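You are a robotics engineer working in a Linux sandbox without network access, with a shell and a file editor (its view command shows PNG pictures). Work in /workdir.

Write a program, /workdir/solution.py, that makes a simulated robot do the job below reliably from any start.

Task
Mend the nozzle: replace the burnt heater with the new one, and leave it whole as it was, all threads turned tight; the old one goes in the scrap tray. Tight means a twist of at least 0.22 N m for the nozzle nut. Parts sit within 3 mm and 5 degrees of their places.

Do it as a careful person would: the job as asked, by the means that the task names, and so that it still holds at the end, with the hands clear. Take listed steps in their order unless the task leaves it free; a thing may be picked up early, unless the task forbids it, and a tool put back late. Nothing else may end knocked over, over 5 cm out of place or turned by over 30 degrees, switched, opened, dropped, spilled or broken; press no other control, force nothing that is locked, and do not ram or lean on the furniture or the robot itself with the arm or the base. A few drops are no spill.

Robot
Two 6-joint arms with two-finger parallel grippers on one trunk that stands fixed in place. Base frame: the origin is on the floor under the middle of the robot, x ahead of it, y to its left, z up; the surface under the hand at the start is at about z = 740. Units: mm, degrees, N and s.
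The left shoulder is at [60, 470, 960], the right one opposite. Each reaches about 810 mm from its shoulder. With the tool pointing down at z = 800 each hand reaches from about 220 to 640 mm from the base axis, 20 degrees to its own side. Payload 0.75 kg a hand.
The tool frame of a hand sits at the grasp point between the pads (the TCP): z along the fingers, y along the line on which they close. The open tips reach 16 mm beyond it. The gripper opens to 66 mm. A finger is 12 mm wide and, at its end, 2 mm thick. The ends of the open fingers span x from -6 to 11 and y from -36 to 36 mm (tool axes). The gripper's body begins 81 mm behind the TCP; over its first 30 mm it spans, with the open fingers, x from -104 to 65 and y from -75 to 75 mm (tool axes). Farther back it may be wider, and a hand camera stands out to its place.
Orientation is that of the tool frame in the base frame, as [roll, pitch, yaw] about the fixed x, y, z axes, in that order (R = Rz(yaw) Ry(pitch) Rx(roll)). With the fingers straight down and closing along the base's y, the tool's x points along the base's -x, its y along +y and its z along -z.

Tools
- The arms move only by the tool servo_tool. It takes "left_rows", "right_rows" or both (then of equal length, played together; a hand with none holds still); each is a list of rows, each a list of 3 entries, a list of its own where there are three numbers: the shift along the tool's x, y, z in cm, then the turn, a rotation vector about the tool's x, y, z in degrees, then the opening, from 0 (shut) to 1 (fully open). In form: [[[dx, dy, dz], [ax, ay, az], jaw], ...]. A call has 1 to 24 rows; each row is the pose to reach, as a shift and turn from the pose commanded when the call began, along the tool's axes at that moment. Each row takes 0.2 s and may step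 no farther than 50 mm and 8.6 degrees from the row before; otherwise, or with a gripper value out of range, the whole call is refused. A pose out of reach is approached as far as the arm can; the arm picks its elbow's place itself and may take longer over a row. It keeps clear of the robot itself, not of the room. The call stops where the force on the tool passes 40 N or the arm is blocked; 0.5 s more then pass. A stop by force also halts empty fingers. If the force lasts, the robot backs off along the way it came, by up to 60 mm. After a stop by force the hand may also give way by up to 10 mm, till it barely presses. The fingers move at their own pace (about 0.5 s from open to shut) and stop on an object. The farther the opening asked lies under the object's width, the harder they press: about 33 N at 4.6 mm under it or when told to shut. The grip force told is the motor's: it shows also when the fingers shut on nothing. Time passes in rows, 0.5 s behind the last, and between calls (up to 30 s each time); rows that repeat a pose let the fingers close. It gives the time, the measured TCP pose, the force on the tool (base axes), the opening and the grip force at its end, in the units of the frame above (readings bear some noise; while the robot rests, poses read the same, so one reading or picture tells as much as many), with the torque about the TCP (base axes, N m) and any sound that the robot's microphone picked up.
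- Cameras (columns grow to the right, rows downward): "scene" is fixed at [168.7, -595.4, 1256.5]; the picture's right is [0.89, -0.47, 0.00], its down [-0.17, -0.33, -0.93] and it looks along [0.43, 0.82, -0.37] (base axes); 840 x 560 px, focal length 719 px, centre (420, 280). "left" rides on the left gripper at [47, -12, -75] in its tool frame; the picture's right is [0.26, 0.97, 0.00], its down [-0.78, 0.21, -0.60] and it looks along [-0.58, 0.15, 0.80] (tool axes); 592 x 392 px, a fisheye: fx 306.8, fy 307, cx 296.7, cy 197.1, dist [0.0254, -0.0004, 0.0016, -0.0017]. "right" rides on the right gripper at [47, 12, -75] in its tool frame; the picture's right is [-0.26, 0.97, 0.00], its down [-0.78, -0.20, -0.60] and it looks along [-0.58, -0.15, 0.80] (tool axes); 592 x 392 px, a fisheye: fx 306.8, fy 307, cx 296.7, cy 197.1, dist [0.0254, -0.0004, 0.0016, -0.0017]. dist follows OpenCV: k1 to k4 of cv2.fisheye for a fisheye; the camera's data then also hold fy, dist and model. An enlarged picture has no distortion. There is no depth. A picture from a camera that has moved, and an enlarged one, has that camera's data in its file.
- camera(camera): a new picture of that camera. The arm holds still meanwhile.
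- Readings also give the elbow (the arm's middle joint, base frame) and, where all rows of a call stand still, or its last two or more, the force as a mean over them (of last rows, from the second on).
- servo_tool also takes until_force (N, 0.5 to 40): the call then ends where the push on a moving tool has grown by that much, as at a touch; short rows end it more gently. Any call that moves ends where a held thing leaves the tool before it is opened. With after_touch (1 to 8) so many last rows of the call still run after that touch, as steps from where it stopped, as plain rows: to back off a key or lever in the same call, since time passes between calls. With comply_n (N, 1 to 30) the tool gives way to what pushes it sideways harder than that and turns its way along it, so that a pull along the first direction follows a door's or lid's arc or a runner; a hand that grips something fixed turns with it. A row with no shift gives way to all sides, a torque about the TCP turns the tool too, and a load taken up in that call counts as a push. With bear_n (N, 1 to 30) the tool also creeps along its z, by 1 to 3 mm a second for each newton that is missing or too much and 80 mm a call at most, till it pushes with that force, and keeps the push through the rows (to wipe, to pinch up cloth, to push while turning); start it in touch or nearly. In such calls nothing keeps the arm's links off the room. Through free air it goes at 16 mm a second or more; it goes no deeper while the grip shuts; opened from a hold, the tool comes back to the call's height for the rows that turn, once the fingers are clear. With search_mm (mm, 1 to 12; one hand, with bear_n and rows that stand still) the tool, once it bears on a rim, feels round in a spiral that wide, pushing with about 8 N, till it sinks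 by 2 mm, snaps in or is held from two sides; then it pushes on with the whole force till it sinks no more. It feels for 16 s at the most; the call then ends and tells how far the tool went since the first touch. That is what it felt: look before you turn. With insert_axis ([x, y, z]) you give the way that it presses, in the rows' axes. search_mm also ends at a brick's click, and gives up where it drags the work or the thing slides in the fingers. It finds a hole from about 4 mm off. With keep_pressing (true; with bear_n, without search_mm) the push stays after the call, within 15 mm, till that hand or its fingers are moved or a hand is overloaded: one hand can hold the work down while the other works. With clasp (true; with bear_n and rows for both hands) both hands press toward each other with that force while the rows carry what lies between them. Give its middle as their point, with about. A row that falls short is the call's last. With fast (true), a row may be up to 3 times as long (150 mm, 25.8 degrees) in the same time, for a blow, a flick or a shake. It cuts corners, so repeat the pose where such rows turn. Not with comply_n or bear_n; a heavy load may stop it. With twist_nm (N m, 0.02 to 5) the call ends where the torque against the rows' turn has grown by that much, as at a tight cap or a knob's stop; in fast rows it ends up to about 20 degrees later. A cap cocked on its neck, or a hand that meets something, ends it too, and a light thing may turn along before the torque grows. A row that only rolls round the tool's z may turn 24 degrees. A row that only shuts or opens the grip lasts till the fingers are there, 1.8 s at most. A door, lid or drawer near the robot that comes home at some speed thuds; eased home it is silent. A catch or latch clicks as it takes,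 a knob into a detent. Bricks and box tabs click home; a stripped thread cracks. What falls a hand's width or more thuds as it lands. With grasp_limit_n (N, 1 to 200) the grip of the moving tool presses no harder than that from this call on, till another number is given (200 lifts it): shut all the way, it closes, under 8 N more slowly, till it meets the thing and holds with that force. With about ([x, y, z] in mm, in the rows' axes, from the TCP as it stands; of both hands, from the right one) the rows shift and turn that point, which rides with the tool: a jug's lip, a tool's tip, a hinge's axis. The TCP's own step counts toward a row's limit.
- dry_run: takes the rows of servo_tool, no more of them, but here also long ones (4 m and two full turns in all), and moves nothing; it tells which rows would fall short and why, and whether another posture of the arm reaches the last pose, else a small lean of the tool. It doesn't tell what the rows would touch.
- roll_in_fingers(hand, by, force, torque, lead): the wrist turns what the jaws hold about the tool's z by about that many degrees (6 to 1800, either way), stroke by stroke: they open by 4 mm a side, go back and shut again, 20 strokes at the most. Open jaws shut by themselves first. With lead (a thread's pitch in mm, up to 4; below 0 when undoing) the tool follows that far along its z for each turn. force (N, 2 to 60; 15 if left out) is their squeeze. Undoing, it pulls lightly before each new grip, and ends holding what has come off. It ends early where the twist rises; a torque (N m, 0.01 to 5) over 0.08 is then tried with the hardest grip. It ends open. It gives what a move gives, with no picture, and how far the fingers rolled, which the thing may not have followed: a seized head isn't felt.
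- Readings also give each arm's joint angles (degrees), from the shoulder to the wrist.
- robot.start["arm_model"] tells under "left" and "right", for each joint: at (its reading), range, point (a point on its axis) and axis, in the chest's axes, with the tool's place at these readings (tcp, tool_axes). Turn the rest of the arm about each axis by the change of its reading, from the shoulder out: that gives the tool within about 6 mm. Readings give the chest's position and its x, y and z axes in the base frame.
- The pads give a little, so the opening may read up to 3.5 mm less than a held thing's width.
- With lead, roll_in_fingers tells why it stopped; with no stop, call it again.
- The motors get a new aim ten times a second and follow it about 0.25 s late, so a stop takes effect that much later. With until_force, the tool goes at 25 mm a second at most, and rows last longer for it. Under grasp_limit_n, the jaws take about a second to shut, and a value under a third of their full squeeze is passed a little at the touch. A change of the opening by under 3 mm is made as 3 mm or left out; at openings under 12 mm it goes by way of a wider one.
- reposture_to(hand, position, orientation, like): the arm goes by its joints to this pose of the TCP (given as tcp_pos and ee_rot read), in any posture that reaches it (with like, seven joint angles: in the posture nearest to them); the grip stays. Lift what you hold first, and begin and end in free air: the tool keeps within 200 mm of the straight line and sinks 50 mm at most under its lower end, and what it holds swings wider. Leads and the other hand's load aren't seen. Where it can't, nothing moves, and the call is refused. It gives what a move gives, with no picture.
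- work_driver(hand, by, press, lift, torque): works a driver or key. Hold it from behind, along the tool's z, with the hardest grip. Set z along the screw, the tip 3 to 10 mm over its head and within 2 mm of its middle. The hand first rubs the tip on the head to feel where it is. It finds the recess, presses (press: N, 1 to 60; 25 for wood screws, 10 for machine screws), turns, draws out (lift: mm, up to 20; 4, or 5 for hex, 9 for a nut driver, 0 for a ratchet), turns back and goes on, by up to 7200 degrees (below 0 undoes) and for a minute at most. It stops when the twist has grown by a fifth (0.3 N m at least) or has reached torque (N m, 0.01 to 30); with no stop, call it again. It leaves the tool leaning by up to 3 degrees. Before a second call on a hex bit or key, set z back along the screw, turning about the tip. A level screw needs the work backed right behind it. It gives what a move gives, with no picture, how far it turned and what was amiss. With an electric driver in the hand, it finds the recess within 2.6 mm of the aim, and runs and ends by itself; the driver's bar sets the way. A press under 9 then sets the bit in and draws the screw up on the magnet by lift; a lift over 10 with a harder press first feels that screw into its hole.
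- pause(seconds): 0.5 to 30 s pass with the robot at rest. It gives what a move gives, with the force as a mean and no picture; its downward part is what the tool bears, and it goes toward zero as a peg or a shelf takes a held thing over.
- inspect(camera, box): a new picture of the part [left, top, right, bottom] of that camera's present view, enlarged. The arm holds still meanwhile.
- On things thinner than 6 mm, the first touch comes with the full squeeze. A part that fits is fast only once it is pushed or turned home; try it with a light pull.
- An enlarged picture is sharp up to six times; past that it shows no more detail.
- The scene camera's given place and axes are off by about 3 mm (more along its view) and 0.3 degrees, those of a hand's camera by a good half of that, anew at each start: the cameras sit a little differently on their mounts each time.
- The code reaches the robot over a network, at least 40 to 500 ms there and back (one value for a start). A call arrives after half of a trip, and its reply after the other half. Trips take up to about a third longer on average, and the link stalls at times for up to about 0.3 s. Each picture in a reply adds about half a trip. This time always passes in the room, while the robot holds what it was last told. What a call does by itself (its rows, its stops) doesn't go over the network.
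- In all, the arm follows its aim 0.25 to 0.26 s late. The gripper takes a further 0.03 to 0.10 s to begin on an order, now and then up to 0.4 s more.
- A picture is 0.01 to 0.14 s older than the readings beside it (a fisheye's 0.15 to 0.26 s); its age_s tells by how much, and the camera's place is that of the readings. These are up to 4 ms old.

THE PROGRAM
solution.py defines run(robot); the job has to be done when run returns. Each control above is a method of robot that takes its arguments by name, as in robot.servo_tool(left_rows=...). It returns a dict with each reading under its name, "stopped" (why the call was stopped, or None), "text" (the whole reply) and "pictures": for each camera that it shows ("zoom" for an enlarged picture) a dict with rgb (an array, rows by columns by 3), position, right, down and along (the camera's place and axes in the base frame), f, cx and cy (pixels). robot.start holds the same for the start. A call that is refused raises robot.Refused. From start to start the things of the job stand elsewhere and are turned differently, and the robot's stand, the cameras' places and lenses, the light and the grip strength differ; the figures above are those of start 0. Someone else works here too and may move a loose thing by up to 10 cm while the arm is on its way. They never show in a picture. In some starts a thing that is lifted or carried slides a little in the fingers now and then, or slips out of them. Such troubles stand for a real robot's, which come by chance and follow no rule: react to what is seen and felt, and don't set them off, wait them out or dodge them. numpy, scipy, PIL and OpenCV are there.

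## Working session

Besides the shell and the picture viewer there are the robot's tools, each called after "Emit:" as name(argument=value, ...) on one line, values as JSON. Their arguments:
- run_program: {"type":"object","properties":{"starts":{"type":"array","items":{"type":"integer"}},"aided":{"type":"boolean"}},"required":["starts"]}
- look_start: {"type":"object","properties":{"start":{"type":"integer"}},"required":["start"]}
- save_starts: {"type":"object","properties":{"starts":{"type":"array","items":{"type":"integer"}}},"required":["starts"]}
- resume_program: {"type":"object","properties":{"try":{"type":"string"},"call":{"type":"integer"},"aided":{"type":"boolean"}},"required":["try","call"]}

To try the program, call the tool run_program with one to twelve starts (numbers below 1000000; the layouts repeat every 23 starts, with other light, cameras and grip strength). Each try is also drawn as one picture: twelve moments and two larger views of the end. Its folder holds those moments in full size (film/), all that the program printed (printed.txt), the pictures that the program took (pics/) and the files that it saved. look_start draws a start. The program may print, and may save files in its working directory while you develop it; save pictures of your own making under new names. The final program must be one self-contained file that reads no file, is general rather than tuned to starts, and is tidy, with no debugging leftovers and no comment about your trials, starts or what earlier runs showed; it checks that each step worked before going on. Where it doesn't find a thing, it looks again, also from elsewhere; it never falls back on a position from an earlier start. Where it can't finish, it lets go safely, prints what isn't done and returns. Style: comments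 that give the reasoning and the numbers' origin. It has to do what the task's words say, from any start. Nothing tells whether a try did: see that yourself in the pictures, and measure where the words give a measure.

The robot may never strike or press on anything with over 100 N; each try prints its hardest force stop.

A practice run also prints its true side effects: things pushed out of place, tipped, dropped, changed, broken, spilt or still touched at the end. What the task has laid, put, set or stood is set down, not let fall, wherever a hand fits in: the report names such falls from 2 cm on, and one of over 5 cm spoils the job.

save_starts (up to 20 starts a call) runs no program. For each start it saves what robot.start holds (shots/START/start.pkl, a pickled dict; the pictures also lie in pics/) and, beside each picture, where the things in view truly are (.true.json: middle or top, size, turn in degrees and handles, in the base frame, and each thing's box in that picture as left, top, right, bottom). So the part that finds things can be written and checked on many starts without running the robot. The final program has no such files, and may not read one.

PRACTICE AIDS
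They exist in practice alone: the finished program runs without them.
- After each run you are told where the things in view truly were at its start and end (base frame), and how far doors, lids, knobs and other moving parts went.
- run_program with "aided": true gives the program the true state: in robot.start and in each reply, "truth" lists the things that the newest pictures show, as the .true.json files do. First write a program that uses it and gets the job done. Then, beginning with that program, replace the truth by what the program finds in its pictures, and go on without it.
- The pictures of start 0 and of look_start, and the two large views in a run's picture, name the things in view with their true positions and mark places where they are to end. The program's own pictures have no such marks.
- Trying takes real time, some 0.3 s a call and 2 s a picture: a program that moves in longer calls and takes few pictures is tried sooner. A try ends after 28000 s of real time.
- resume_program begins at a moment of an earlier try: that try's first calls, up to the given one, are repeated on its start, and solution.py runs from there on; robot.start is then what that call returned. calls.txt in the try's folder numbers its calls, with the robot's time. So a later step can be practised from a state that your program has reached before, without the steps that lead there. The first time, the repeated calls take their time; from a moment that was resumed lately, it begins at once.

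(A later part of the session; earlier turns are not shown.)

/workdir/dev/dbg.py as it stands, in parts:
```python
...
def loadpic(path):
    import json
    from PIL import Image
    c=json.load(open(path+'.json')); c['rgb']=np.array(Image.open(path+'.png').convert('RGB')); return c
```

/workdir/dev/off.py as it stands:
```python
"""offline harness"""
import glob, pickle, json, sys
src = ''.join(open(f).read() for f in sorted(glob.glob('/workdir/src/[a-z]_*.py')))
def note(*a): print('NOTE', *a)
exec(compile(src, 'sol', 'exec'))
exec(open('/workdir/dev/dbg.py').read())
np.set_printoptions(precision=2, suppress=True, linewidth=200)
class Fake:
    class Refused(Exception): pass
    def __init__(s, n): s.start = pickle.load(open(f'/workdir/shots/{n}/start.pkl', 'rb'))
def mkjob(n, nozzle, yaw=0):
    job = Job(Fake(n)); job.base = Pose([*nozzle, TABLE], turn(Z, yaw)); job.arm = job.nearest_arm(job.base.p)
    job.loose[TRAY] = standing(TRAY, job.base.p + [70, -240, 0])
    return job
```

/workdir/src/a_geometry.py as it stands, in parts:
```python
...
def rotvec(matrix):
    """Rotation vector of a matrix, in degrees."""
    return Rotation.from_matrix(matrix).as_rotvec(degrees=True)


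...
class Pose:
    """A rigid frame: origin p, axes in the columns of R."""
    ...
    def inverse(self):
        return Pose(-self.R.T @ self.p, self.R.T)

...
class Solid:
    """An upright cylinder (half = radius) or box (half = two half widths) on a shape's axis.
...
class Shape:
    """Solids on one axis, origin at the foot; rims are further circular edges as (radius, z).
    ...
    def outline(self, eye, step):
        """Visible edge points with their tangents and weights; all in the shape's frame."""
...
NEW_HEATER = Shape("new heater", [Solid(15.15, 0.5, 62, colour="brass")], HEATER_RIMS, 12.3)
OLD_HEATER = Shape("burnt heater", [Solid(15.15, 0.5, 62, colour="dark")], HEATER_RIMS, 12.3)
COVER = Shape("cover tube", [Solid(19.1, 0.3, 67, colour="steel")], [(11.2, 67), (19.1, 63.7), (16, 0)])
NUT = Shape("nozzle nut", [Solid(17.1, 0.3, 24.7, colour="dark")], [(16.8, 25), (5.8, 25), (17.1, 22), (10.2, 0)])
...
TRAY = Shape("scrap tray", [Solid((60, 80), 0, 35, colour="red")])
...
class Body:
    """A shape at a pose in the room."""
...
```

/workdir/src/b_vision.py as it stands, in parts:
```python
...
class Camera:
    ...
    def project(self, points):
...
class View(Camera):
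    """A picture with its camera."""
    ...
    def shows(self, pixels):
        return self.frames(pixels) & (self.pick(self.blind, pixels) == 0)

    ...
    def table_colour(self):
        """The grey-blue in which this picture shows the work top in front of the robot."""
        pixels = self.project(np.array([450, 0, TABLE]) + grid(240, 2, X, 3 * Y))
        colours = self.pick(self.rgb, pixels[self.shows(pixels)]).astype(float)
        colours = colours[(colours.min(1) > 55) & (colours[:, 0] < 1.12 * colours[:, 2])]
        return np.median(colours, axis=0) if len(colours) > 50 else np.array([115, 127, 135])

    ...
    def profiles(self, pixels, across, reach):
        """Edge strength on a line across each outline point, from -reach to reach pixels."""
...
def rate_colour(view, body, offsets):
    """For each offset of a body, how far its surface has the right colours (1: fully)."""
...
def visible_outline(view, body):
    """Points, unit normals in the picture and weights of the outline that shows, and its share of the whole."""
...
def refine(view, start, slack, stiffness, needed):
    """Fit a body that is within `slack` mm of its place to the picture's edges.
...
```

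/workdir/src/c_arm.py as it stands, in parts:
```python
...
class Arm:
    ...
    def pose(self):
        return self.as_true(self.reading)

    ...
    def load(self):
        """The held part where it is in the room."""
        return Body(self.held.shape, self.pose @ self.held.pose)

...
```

View /tmp/m.png

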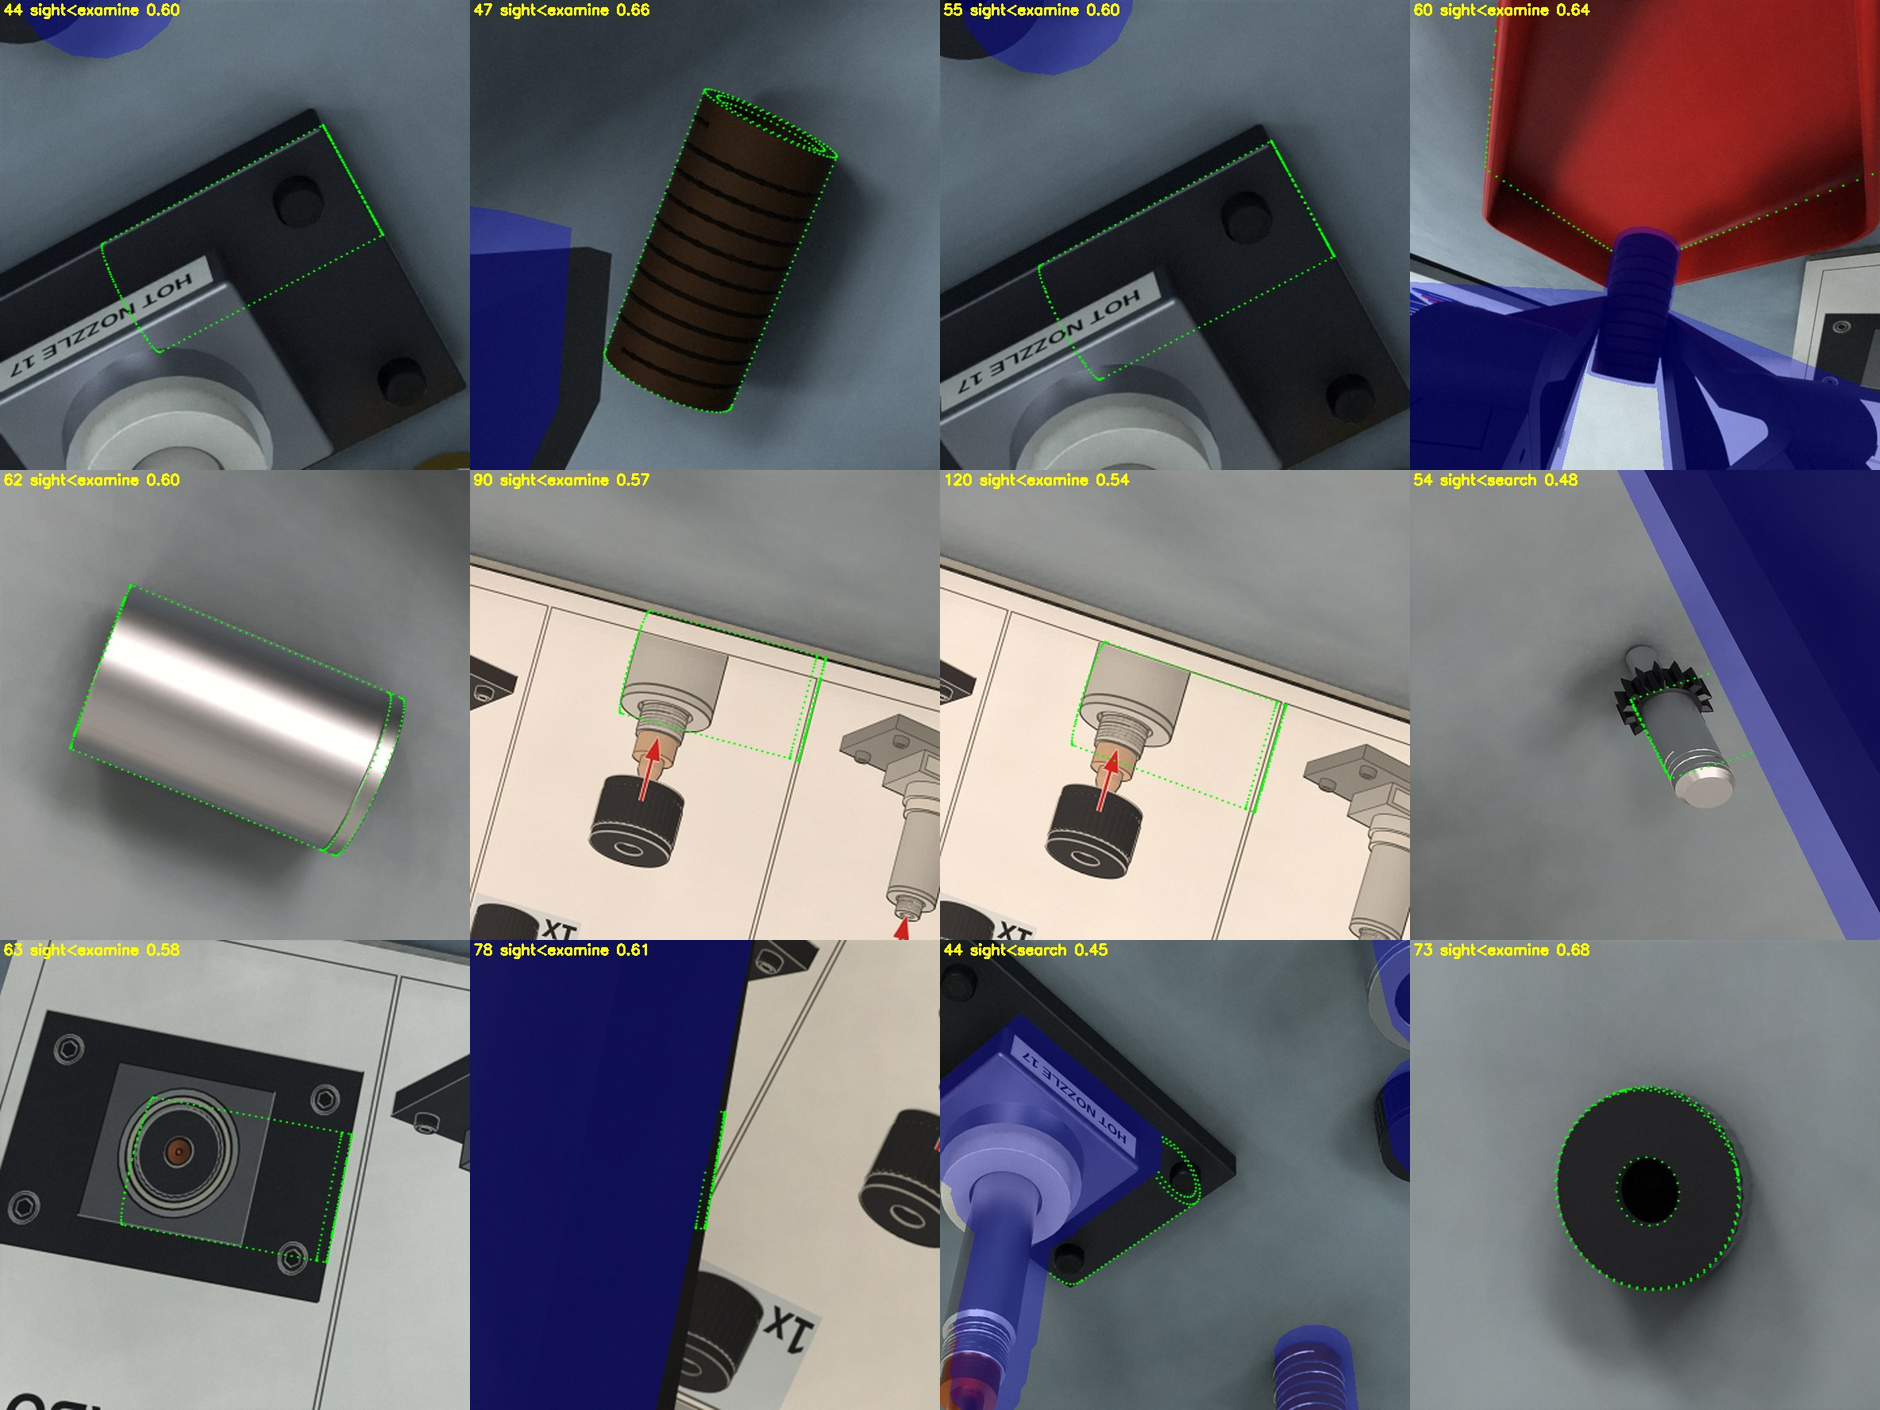

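```bash
cd /workdir && cat dev/dbg.py | head -40; cat > dev/refit.py <<'EOF'
"""load the saved fits of a run"""
exec(open('/workdir/dev/off.py').read())
import hashlib, os
SHAPES = {s.name: s for s in (NUT, COVER, OLD_HEATER, NEW_HEATER, TRAY)}
def fits(d, want=lambda f: True):
    idx = d + '/md5.pkl'
    if not os.path.exists(idx):
        from PIL import Image
        pickle.dump({hashlib.md5(np.ascontiguousarray(np.asarray(Image.open(p))[..., :3]).tobytes()).hexdigest(): p for p in glob.glob(d + '/pics/*.png')}, open(idx, 'wb'))
    pics = pickle.load(open(idx, 'rb'))
    for p in sorted(glob.glob(d + '/f*.pkl')):
        f = pickle.load(open(p, 'rb'))
        if not want(f) or f['md5'] not in pics: continue
        view = View(loadpic(pics[f['md5']])); view.pose = Pose(*f['pose']); view.blind = cv2.imdecode(f['blind'], 0)
        shape = SHAPES.get(f['shape'])
        if shape is None:
            solids = []
            for v in f['solids']:
                s = Solid(1, 0, 1); vars(s).update(v); solids.append(s)
            shape = Shape(f['shape'], solids)
        yield p, f, view, shape
EOF
cat > /tmp/t10.py <<'EOF'
exec(open('/workdir/dev/refit.py').read())
def matches(view, body):
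    scale = view.scale(body.middle); blur = max(0.22 * scale, 1.0)
    points, across, weights, share = visible_outline(view, body)
    pixels, reach = view.project(body.pose(points)), int(3 * blur) + 2
    profile = view.profiles(pixels, across, reach)
    a, b, c = profile[:, :-2], profile[:, 1:-1], profile[:, 2:]
    peak = (b > a) & (b >= c) & (b > 0.012)
    where = np.arange(1 - reach, reach) + np.where(peak, (a - c) / np.minimum(a - 2 * b + c, -1e-9) / 2, 0)
    match = (np.where(peak, b / (b + 0.04), 0) * np.exp(-0.5 * (where / blur) ** 2)).max(1)
    P, T, W = body.shape.outline(body.pose.inverse()(view.pose.p), max(0.8, 3 / scale))
    px = view.project(body.pose(P)); seen = view.shows(px) & (W > 0)
    out = [float((match * weights).sum() / weights.sum() * min(1, share / f['needed']) ** 2)]
    for r in (1.0, 2.0):
        d = np.linalg.norm(px[:, None] - px, axis=2)
        w = W / np.exp(-0.5 * (d / (r * scale)) ** 2).sum(1)
        sh = w[seen].sum() / w.sum(); w = w[seen]
        out.append(float((match * w).sum() / w.sum() * min(1, sh / f['needed']) ** 2))
    return np.array(out) * rate_colour(view, body, np.zeros((1, 3)))[0]
res = []
for d in sys.argv[2:]:
    for p, f, view, shape in fits(d, lambda f: f['result'][2] > 0.3):
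        body = Body(shape, Pose(*f['result'][:2]))
        res.append((p, f['who'], shape.name, body.pose.p, body.pose.axis, f['result'][2], matches(view, body)))
pickle.dump(res, open(sys.argv[1], 'wb'))
EOF
(python3 /tmp/t10.py /tmp/r1.pkl runs/016_start{7,16,2,11} & python3 /tmp/t10.py /tmp/r2.pkl runs/015_start{8,6,10} runs/016_start12; wait) 2>&1 | tail -5
python3 - <<'EOF'
import pickle, numpy as np, collections
np.set_printoptions(precision=2, suppress=True, linewidth=200)
R=pickle.load(open('/tmp/r1.pkl','rb'))+pickle.load(open('/tmp/r2.pkl','rb'))
G=collections.defaultdict(list)
for p,who,name,pos,ax,s,m in R:
    if abs(ax[2])<0.5 and 'measure' not in who:
        if s>0.44: print(p[5:],who,name,pos,round(s,2),m)
    else: G[who,name, ax[2]>0].append(m)
for k,v in sorted(G.items()): v=np.array(v); print(k,len(v),'min',v.min(0),'med',np.median(v,0),'max',v.max(0))
EOF
```

```text
def draw(v,bodies,scale=1):
    im=v.rgb.copy(); im[v.blind>0]=(im[v.blind>0]*0.7+np.array([0,0,70])).astype(np.uint8)
    im=cv2.resize(im,None,fx=scale,fy=scale,interpolation=cv2.INTER_CUBIC)
    for k,b in enumerate(bodies):
        if b is None: continue
        P,T,W=b.shape.outline(b.pose.inverse()(v.pose.p),max(1.5,7/scale/v.scale(b.middle))); U=v.project(b.pose(P))
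        for u in U[v.shows(U)]:
            cv2.circle(im,tuple(int(x) for x in ((u+.5)*scale-.5)*16),13,[(0,255,0),(255,0,255),(0,255,255),(255,255,0)][k%4],-1,cv2.LINE_AA,4)
    return im
def loadpic(path):
    import json
    from PIL import Image
    c=json.load(open(path+'.json')); c['rgb']=np.array(Image.open(path+'.png').convert('RGB')); return c
    for p, f, view, shape in fits(d, lambda f: f['result'][2] > 0.3):
                             ~~~~^^^^^^^^^^^^^^^^^^^^^^^^^^^^^^^^^^^
  File "<string>", line 14, in fits
  File "<string>", line 13, in loadpic
FileNotFoundError: [Errno 2] No such file or directory: 'runs/016_start7/pics/006_scene.png.json'Traceback (most recent call last):
  File "<stdin>", line 3, in <module>
FileNotFoundError: [Errno 2] No such file or directory: '/tmp/r1.pkl'
```

```bash
cd /workdir && sed -i "s/loadpic(pics\[f\['md5'\]\])/loadpic(pics[f['md5']][:-4])/" dev/refit.py && cat > /tmp/t11.py <<'EOF'
import pickle, numpy as np, collections
np.set_printoptions(precision=2, suppress=True, linewidth=200)
R=pickle.load(open('/tmp/r1.pkl','rb'))+pickle.load(open('/tmp/r2.pkl','rb'))
G=collections.defaultdict(list)
for p,who,name,pos,ax,s,m in R:
    if abs(ax[2])<0.5 and 'measure' not in who:
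        if s>0.47: print(p[5:-4],who,name,pos.round(),round(s,2),m)
    else: G[who,name, bool(ax[2]>0)].append(m)
for k,v in sorted(G.items()): v=np.array(v); print(k,len(v),'min',v.min(0),'med',np.median(v,0),'max',v.max(0))
EOF
(python3 /tmp/t10.py /tmp/r1.pkl runs/016_start{7,16,2,11} & python3 /tmp/t10.py /tmp/r2.pkl runs/015_start{8,6,10} runs/016_start12; wait) 2>&1 | tail -5; python3 /tmp/t11.py
```

```text
016_start7/f054 sight<search cover tube [389. 271. 759.] 0.48 [0.48 0.23 0.25]
016_start7/f061 sight<search cover tube [ 311. -136.  757.] 0.58 [0.58 0.55 0.55]
016_start7/f062 sight<examine cover tube [ 311. -135.  755.] 0.6 [0.59 0.61 0.61]
016_start7/f063 examine<search cover tube [287. -73. 758.] 0.52 [0.52 0.48 0.52]
016_start7/f066 sight<search cover tube [389. 271. 759.] 0.48 [0.47 0.24 0.25]
016_start7/f076 sight<examine cover tube [ 311. -143.  762.] 0.72 [0.72 0.72 0.73]
016_start7/f077 examine<confirm cover tube [287. -80. 763.] 0.54 [0.54 0.44 0.45]
016_start7/f078 sight<examine cover tube [ 312. -142.  762.] 0.75 [0.75 0.74 0.75]
016_start7/f079 examine<confirm cover tube [288. -80. 763.] 0.54 [0.54 0.46 0.47]
016_start7/f083 sight<search cover tube [ 309. -142.  759.] 0.64 [0.64 0.65 0.65]
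016_start7/f084 sight<examine cover tube [ 309. -142.  758.] 0.61 [0.6  0.62 0.63]
016_start7/f090 sight<examine cover tube [677. -25. 743.] 0.57 [0.57 0.51 0.54]
016_start7/f091 examine<search cover tube [670.  42. 738.] 0.5 [0.5  0.49 0.5 ]
016_start7/f100 sight<examine cover tube [ 298. -148.  761.] 0.69 [0.69 0.57 0.58]
016_start7/f101 examine<confirm cover tube [275. -85. 762.] 0.53 [0.53 0.49 0.51]
016_start7/f111 sight<search cover tube [ 311. -139.  755.] 0.66 [0.66 0.65 0.65]
016_start7/f112 sight<examine cover tube [ 311. -139.  754.] 0.62 [0.61 0.61 0.62]
016_start7/f113 examine<search cover tube [286. -76. 755.] 0.5 [0.5  0.54 0.56]
016_start7/f120 sight<examine cover tube [675. -17. 746.] 0.54 [0.54 0.4  0.43]
016_start7/f121 examine<search cover tube [678.  51. 739.] 0.53 [0.53 0.44 0.45]
016_start7/f122 sight<examine cover tube [ 306. -143.  767.] 0.69 [0.68 0.7  0.71]
016_start7/f123 examine<confirm cover tube [283. -79. 767.] 0.48 [0.48 0.46 0.46]
016_start7/f124 sight<examine cover tube [ 301. -142.  769.] 0.73 [0.72 0.72 0.72]
016_start7/f125 examine<confirm cover tube [279. -79. 769.] 0.53 [0.53 0.51 0.52]
016_start7/f126 sight<examine cover tube [ 318. -130.  761.] 0.68 [0.68 0.69 0.71]
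016_start7/f128 sight<examine cover tube [ 321. -127.  762.] 0.71 [0.71 0.73 0.74]
016_start7/f129 examine<confirm cover tube [275. -78. 763.] 0.5 [0.5  0.46 0.46]
016_start7/f131 sight<search cover tube [ 679. -198.  759.] 0.55 [0.55 0.24 0.27]
016_start7/f134 sight<search cover tube [ 782. -200.  759.] 0.54 [0.55 0.16 0.19]
016_start7/f139 sight<examine cover tube [634.  41. 758.] 0.47 [0.47 0.4  0.4 ]
016_start7/f149 examine<search cover tube [649. -53. 751.] 0.49 [0.49 0.5  0.5 ]
016_start16/f043 sight<search burnt heater [447. 195. 755.] 0.55 [0.55 0.6  0.6 ]
016_start16/f044 sight<examine burnt heater [452. 195. 746.] 0.6 [0.59 0.51 0.51]
016_start16/f046 sight<search burnt heater [282. 176. 758.] 0.63 [0.63 0.67 0.68]
016_start16/f047 sight<examine burnt heater [282. 176. 758.] 0.66 [0.59 0.61 0.62]
016_start16/f054 sight<search burnt heater [440. 195. 756.] 0.56 [0.54 0.6  0.61]
016_start16/f055 sight<examine burnt heater [443. 196. 764.] 0.6 [0.59 0.5  0.5 ]
016_start16/f056 sight<examine burnt heater [250. 234. 752.] 0.66 [0.65 0.67 0.66]
016_start16/f057 sight<examine burnt heater [252. 235. 753.] 0.71 [0.7  0.71 0.71]
016_start2/f062 sight<search cover tube [ 825. -201.  760.] 0.52 [0.51 0.53 0.53]
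016_start2/f063 sight<examine cover tube [ 850. -198.  743.] 0.58 [0.58 0.45 0.48]
016_start2/f064 examine<search cover tube [ 832. -133.  747.] 0.57 [0.57 0.46 0.46]
016_start2/f068 sight<search cover tube [ 801. -206.  759.] 0.51 [0.52 0.54 0.53]
015_start8/f078 sight<examine nozzle nut [ 836. -117.  754.] 0.61 [0.61 0.19 0.2 ]
015_start10/f004 sight<search new heater [600. 505. 755.] 0.49 [0.49 0.43 0.43]
015_start10/f006 sight<search new heater [601. 489. 755.] 0.49 [0.48 0.5  0.5 ]
('examine<confirm', 'cover tube', False) 17 min [0.09 0.08 0.08] med [0.19 0.17 0.17] max [0.38 0.36 0.36]
('examine<confirm', 'nozzle nut', False) 23 min [0.3  0.26 0.26] med [0.53 0.54 0.53] max [0.59 0.59 0.59]
('examine<search', 'cover tube', False) 1 min [0.53 0.38 0.38] med [0.53 0.38 0.38] max [0.53 0.38 0.38]
('examine<search', 'nozzle nut', False) 1 min [0.64 0.49 0.49] med [0.64 0.49 0.49] max [0.64 0.49 0.49]
('find_nozzle<survey', 'nozzle', True) 8 min [0.66 0.67 0.67] med [0.72 0.73 0.74] max [0.78 0.78 0.79]
('find_on_post<locate', 'cover tube', True) 1 min [0.66 0.65 0.64] med [0.66 0.65 0.64] max [0.66 0.65 0.64]
('find_on_post<nut_height', 'nozzle nut', True) 38 min [0.64 0.61 0.61] med [0.7  0.71 0.71] max [0.74 0.76 0.76]
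('find_on_post<thread_on', 'cover tube', True) 7 min [0.55 0.55 0.54] med [0.64 0.61 0.59] max [0.67 0.65 0.63]
('find_on_post<thread_on', 'new heater', True) 8 min [0.53 0.54 0.55] med [0.57 0.56 0.58] max [0.59 0.59 0.6 ]
('find_on_post<thread_on', 'nozzle nut', True) 7 min [0.66 0.65 0.66] med [0.69 0.7  0.71] max [0.72 0.72 0.73]
('measure_load<measure_load', 'burnt heater', False) 1 min [0.81 0.81 0.81] med [0.81 0.81 0.81] max [0.81 0.81 0.81]
('measure_load<measure_load', 'burnt heater', True) 27 min [0.68 0.68 0.69] med [0.73 0.73 0.74] max [0.81 0.83 0.83]
('measure_load<measure_load', 'cover tube', True) 46 min [0.11 0.13 0.13] med [0.78 0.79 0.78] max [0.85 0.86 0.86]
('measure_load<measure_load', 'new heater', True) 40 min [0.61 0.6  0.6 ] med [0.74 0.75 0.75] max [0.81 0.81 0.8 ]
('measure_load<measure_load', 'nozzle nut', True) 46 min [0.52 0.54 0.53] med [0.68 0.67 0.7 ] max [0.77 0.73 0.77]
('sight<calibrate', 'nozzle', True) 202 min [0.56 0.56 0.57] med [0.72 0.72 0.73] max [0.8  0.8  0.81]
('sight<examine', 'burnt heater', True) 26 min [0.5  0.49 0.5 ] med [0.62 0.63 0.63] max [0.68 0.69 0.7 ]
('sight<examine', 'cover tube', True) 25 min [0.21 0.22 0.22] med [0.35 0.4  0.4 ] max [0.71 0.72 0.72]
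('sight<examine', 'new heater', True) 40 min [0.16 0.13 0.14] med [0.65 0.65 0.64] max [0.74 0.73 0.73]
('sight<examine', 'nozzle nut', True) 24 min [0.39 0.37 0.35] med [0.66 0.64 0.66] max [0.72 0.73 0.74]
('sight<examine', 'scrap tray', True) 24 min [0.48 0.56 0.56] med [0.72 0.71 0.71] max [0.85 0.85 0.84]
('sight<search', 'burnt heater', True) 2 min [0.27 0.25 0.25] med [0.46 0.45 0.45] max [0.64 0.66 0.66]
('sight<search', 'cover tube', True) 1 min [0.65 0.6  0.6 ] med [0.65 0.6  0.6 ] max [0.65 0.6  0.6 ]
('sight<search', 'new heater', True) 12 min [0.58 0.58 0.56] med [0.67 0.69 0.7 ] max [0.76 0.78 0.79]
('sight<search', 'nozzle nut', True) 1 min [0.59 0.59 0.61] med [0.59 0.59 0.61] max [0.59 0.59 0.61]
('sight<search', 'scrap tray', True) 8 min [0.49 0.49 0.49] med [0.62 0.62 0.62] max [0.77 0.77 0.77]
```

```bash
cd /workdir && python3 - <<'EOF'
import pickle, numpy as np
R=pickle.load(open('/tmp/r1.pkl','rb'))+pickle.load(open('/tmp/r2.pkl','rb'))
for p,who,name,pos,ax,s,m in R:
    if abs(s-m[0])>0.1: print(p,who,name,round(s,2),m.round(2))
EOF
cat > /tmp/t12.py <<'EOF'
exec(open('/workdir/dev/refit.py').read())
for p, f, view, shape in fits('runs/016_start7', lambda f: f['shape']=='cover tube' and f['who']=='sight<examine' and f['result'][1][2,2]>0.9):
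    body = Body(shape, Pose(*f['result'][:2]))
    print(p, f['result'][2], rate_colour(view, body, np.zeros((1,3))), view.table_colour(), refine(view, body, 0.6, np.ones(6)*1e3, 0.6)[1])
EOF
python3 /tmp/t12.py
```

```text
runs/016_start7/f018.pkl sight<examine nozzle nut 0.74 [0.47 0.45 0.43]
runs/016_start7/f019.pkl examine<confirm nozzle nut 0.58 [0.36 0.31 0.31]
runs/016_start7/f023.pkl sight<examine cover tube 0.6 [0.35 0.4  0.4 ]
runs/016_start7/f029.pkl sight<examine burnt heater 0.6 [0.5  0.49 0.5 ]
runs/016_start7/f038.pkl sight<examine new heater 0.67 [0.33 0.31 0.31]
runs/016_start7/f049.pkl sight<examine cover tube 0.6 [0.46 0.5  0.5 ]
runs/016_start7/f051.pkl sight<examine cover tube 0.64 [0.5  0.53 0.53]
runs/016_start16/f004.pkl sight<search new heater 0.75 [0.63 0.63 0.61]
runs/016_start16/f006.pkl sight<search new heater 0.75 [0.58 0.58 0.56]
runs/016_start16/f027.pkl sight<examine cover tube 0.6 [0.21 0.22 0.22]
runs/016_start16/f074.pkl sight<examine cover tube 0.6 [0.32 0.36 0.35]
runs/016_start16/f076.pkl sight<examine cover tube 0.64 [0.24 0.27 0.27]
runs/016_start16/f078.pkl measure_load<measure_load cover tube 0.35 [0.11 0.13 0.13]
runs/016_start16/f091.pkl examine<confirm nozzle nut 0.6 [0.45 0.42 0.42]
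runs/016_start2/f018.pkl measure_load<measure_load nozzle nut 0.79 [0.55 0.55 0.55]
runs/016_start2/f019.pkl measure_load<measure_load nozzle nut 0.69 [0.58 0.59 0.61]
runs/016_start2/f020.pkl sight<examine nozzle nut 0.73 [0.42 0.41 0.39]
runs/016_start2/f021.pkl examine<confirm nozzle nut 0.6 [0.35 0.33 0.33]
runs/016_start2/f040.pkl sight<examine new heater 0.67 [0.16 0.13 0.14]
runs/016_start2/f073.pkl sight<examine cover tube 0.64 [0.53 0.56 0.56]
runs/016_start2/f086.pkl sight<examine nozzle nut 0.73 [0.58 0.58 0.58]
runs/016_start2/f087.pkl examine<confirm nozzle nut 0.61 [0.3  0.26 0.26]
runs/016_start2/f088.pkl measure_load<measure_load nozzle nut 0.71 [0.59 0.59 0.61]
runs/016_start2/f091.pkl measure_load<measure_load nozzle nut 0.79 [0.58 0.57 0.59]
runs/016_start2/f093.pkl measure_load<measure_load nozzle nut 0.79 [0.52 0.54 0.53]
runs/016_start11/f016.pkl sight<examine nozzle nut 0.67 [0.39 0.37 0.35]
runs/016_start11/f017.pkl examine<confirm nozzle nut 0.59 [0.33 0.31 0.31]
runs/016_start11/f024.pkl sight<examine cover tube 0.63 [0.26 0.29 0.29]
runs/016_start11/f025.pkl examine<confirm cover tube 0.42 [0.11 0.09 0.09]
runs/016_start11/f039.pkl sight<examine new heater 0.66 [0.54 0.54 0.53]
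runs/016_start11/f040.pkl sight<examine new heater 0.69 [0.2  0.17 0.19]
runs/016_start11/f050.pkl sight<examine cover tube 0.64 [0.35 0.4  0.4 ]
runs/016_start11/f051.pkl examine<confirm cover tube 0.41 [0.13 0.1  0.1 ]
runs/016_start11/f052.pkl sight<examine cover tube 0.66 [0.3  0.35 0.34]
runs/016_start11/f053.pkl examine<confirm cover tube 0.42 [0.19 0.17 0.17]
runs/016_start11/f067.pkl measure_load<measure_load nozzle nut 0.72 [0.57 0.57 0.6 ]
runs/016_start11/f068.pkl measure_load<measure_load nozzle nut 0.78 [0.56 0.55 0.57]
runs/016_start11/f070.pkl measure_load<measure_load nozzle nut 0.77 [0.55 0.55 0.56]
runs/016_start11/f072.pkl measure_load<measure_load nozzle nut 0.77 [0.55 0.56 0.57]
runs/016_start11/f074.pkl measure_load<measure_load nozzle nut 0.78 [0.53 0.55 0.55]
runs/015_start8/f017.pkl measure_load<measure_load nozzle nut 0.79 [0.63 0.61 0.63]
runs/015_start8/f020.pkl examine<confirm nozzle nut 0.57 [0.43 0.4  0.4 ]
runs/015_start8/f024.pkl sight<examine cover tube 0.59 [0.44 0.47 0.47]
runs/015_start8/f034.pkl sight<examine new heater 0.57 [0.33 0.31 0.31]
runs/015_start8/f035.pkl sight<examine new heater 0.65 [0.25 0.23 0.23]
runs/015_start8/f040.pkl sight<examine new heater 0.65 [0.33 0.3  0.31]
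runs/015_start8/f050.pkl sight<examine cover tube 0.57 [0.47 0.51 0.51]
runs/015_start8/f051.pkl examine<confirm cover tube 0.35 [0.18 0.16 0.17]
runs/015_start8/f052.pkl sight<examine cover tube 0.63 [0.45 0.49 0.49]
runs/015_start8/f082.pkl sight<examine nozzle nut 0.72 [0.54 0.54 0.53]
runs/015_start8/f083.pkl examine<confirm nozzle nut 0.58 [0.45 0.41 0.42]
runs/015_start6/f021.pkl examine<confirm nozzle nut 0.6 [0.32 0.28 0.28]
runs/015_start6/f025.pkl sight<examine cover tube 0.64 [0.25 0.29 0.29]
runs/015_start6/f026.pkl examine<confirm cover tube 0.42 [0.13 0.1  0.1 ]
runs/015_start6/f030.pkl sight<examine burnt heater 0.67 [0.53 0.52 0.52]
runs/015_start6/f068.pkl sight<examine cover tube 0.64 [0.25 0.28 0.28]
runs/015_start6/f069.pkl examine<confirm cover tube 0.43 [0.11 0.09 0.09]
runs/015_start6/f070.pkl sight<examine cover tube 0.67 [0.33 0.38 0.38]
runs/015_start6/f071.pkl examine<confirm cover tube 0.44 [0.14 0.12 0.12]
runs/015_start6/f084.pkl examine<confirm nozzle nut 0.59 [0.47 0.44 0.44]
runs/015_start10/f025.pkl sight<examine cover tube 0.62 [0.29 0.34 0.33]
runs/015_start10/f026.pkl examine<confirm cover tube 0.42 [0.09 0.08 0.08]
runs/015_start10/f041.pkl sight<examine new heater 0.66 [0.32 0.3  0.3 ]
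runs/015_start10/f051.pkl sight<examine cover tube 0.61 [0.23 0.26 0.25]
runs/015_start10/f053.pkl sight<examine cover tube 0.62 [0.37 0.41 0.41]
runs/016_start12/f021.pkl sight<examine cover tube 0.61 [0.27 0.3  0.3 ]
runs/016_start12/f022.pkl examine<confirm cover tube 0.41 [0.13 0.1  0.1 ]
runs/016_start12/f036.pkl sight<examine new heater 0.67 [0.54 0.54 0.52]
runs/016_start12/f042.pkl sight<examine new heater 0.69 [0.25 0.22 0.23]
runs/016_start12/f052.pkl sight<examine cover tube 0.62 [0.3  0.34 0.34]
runs/016_start12/f054.pkl sight<examine cover tube 0.65 [0.52 0.56 0.57]
runs/016_start12/f055.pkl examine<confirm cover tube 0.42 [0.32 0.31 0.31]
runs/016_start12/f068.pkl examine<confirm nozzle nut 0.61 [0.34 0.32 0.31]
runs/016_start12/f074.pkl measure_load<measure_load nozzle nut 0.77 [0.57 0.57 0.58]
runs/016_start7/f023.pkl 0.5966848949941738 [1.] [141. 144. 142.] 0.5491348983296362
runs/016_start7/f049.pkl 0.5962218212960917 [1.] [144. 147. 145.] 0.594222143055566
runs/016_start7/f051.pkl 0.6399905796660518 [1.] [130.5 133.  132. ] 0.6458659288023951
```

```bash
cd /workdir && cat > /tmp/t12.py <<'EOF'
exec(open('/workdir/dev/refit.py').read())
from PIL import Image
k=0
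for p, f, view, shape in fits('runs/016_start11', lambda f: f['who']=='sight<examine' and f['result'][1][2,2]>0.9):
    body = Body(shape, Pose(*f['result'][:2]))
    b2, s2 = refine(view, body, 0.6, np.ones(6)*1e-2, 0.6)
    print(p, f['shape'], round(f['result'][2],2), 'scale %.1f'%view.scale(body.middle), view.focal, view.centre, 'stiff %.2f'%refine(view, body, 0.6, np.ones(6)*1e12, 0.6)[1], 'free %.2f'%s2, b2.middle-body.middle, rotvec(b2.pose.R@body.pose.R.T))
EOF
python3 /tmp/t12.py; cat runs/016_start11/pics/$(ls runs/016_start11/pics | grep zoom.json | sed -n 30p)
```

```text
runs/016_start11/f003.pkl scrap tray 0.48 scale 4.5 [4970.8 4970.8] [ 965.7 -360. ] stiff 0.48 free 0.48 [-0.15  0.92  0.35] [ 0.02 -0.    0.01]
runs/016_start11/f005.pkl new heater 0.74 scale 5.5 [3986.5 3986.5] [ 214.4 -909.8] stiff 0.74 free 0.74 [-0.03 -0.3  -0.17] [ 0.05 -0.01 -2.6 ]
runs/016_start11/f016.pkl nozzle nut 0.67 scale 5.4 [874.6 874.6] [306.5 628.8] stiff 0.39 free 0.00 [0. 0. 0.] [-0. -0. -0.]
runs/016_start11/f024.pkl cover tube 0.63 scale 4.7 [777.6 777.6] [318.4 594.1] stiff 0.26 free 0.00 [0. 0. 0.] [ 0. -0.  0.]
runs/016_start11/f029.pkl burnt heater 0.65 scale 4.9 [826.6 826.6] [311.  626.8] stiff 0.64 free 0.00 [0. 0. 0.] [-0.  0.  0.]
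runs/016_start11/f032.pkl burnt heater 0.6 scale 4.2 [716.3 716.3] [285.4 550.4] stiff 0.60 free 0.48 [ 0.12  0.16 -1.76] [ -0.89   0.71 -18.94]
runs/016_start11/f033.pkl burnt heater 0.67 scale 5.9 [858.2 858.2] [290.9 585.9] stiff 0.65 free 0.39 [-0.39 -0.32  0.69] [ 0.61 -0.54  4.83]
runs/016_start11/f036.pkl scrap tray 0.78 scale 1.5 [257.7 257.7] [296.7 400.4] stiff 0.79 free 0.79 [ 0.04 -0.05 -0.93] [0.91 0.   0.04]
runs/016_start11/f037.pkl burnt heater 0.63 scale 4.6 [775.8 775.8] [317.8 588.9] stiff 0.61 free 0.32 [-3.67 -1.22  5.46] [ 0.09 -1.58 -1.03]
runs/016_start11/f038.pkl scrap tray 0.73 scale 1.7 [309.6 309.6] [304.9 415.8] stiff 0.73 free 0.72 [-0.  0. -0.] [-0.    0.    0.01]
runs/016_start11/f039.pkl new heater 0.66 scale 4.3 [739.4 739.4] [297.5 566.5] stiff 0.54 free 0.33 [-4.96  2.71  8.57] [-1.03 -1.23  0.74]
runs/016_start11/f040.pkl new heater 0.69 scale 6.0 [857.1 857.1] [290.9 605.5] stiff 0.20 free 0.00 [0. 0. 0.] [-0.  0.  0.]
runs/016_start11/f050.pkl cover tube 0.64 scale 4.1 [701.8 701.8] [305.1 544.6] stiff 0.35 free 0.00 [0. 0. 0.] [-0. -0. -0.]
runs/016_start11/f052.pkl cover tube 0.66 scale 5.3 [766.8 766.8] [312.8 581.4] stiff 0.30 free 0.00 [0. 0. 0.] [-0. -0. -0.]
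runs/016_start11/f063.pkl nozzle nut 0.66 scale 4.5 [767.7 767.7] [294.3 606.2] stiff 0.63 free 0.17 [-1.3   0.96  2.51] [  1.27   0.78 -10.18]
runs/016_start11/f065.pkl nozzle nut 0.69 scale 7.2 [1053.3 1053.3] [293.9 694.8] stiff 0.68 free 0.34 [ 3.32 -2.81 -5.55] [0.93 0.1  6.7 ]
{"position": [310.7, -63.9, 884.8], "right": [-0.7061, 0.708, -0.0085], "down": [0.4168, 0.4253, 0.8034], "along": [0.5724, 0.5637, -0.5954], "f": 858.2, "cx": 291.4, "cy": 586.4, "age_s": 0.228}
```

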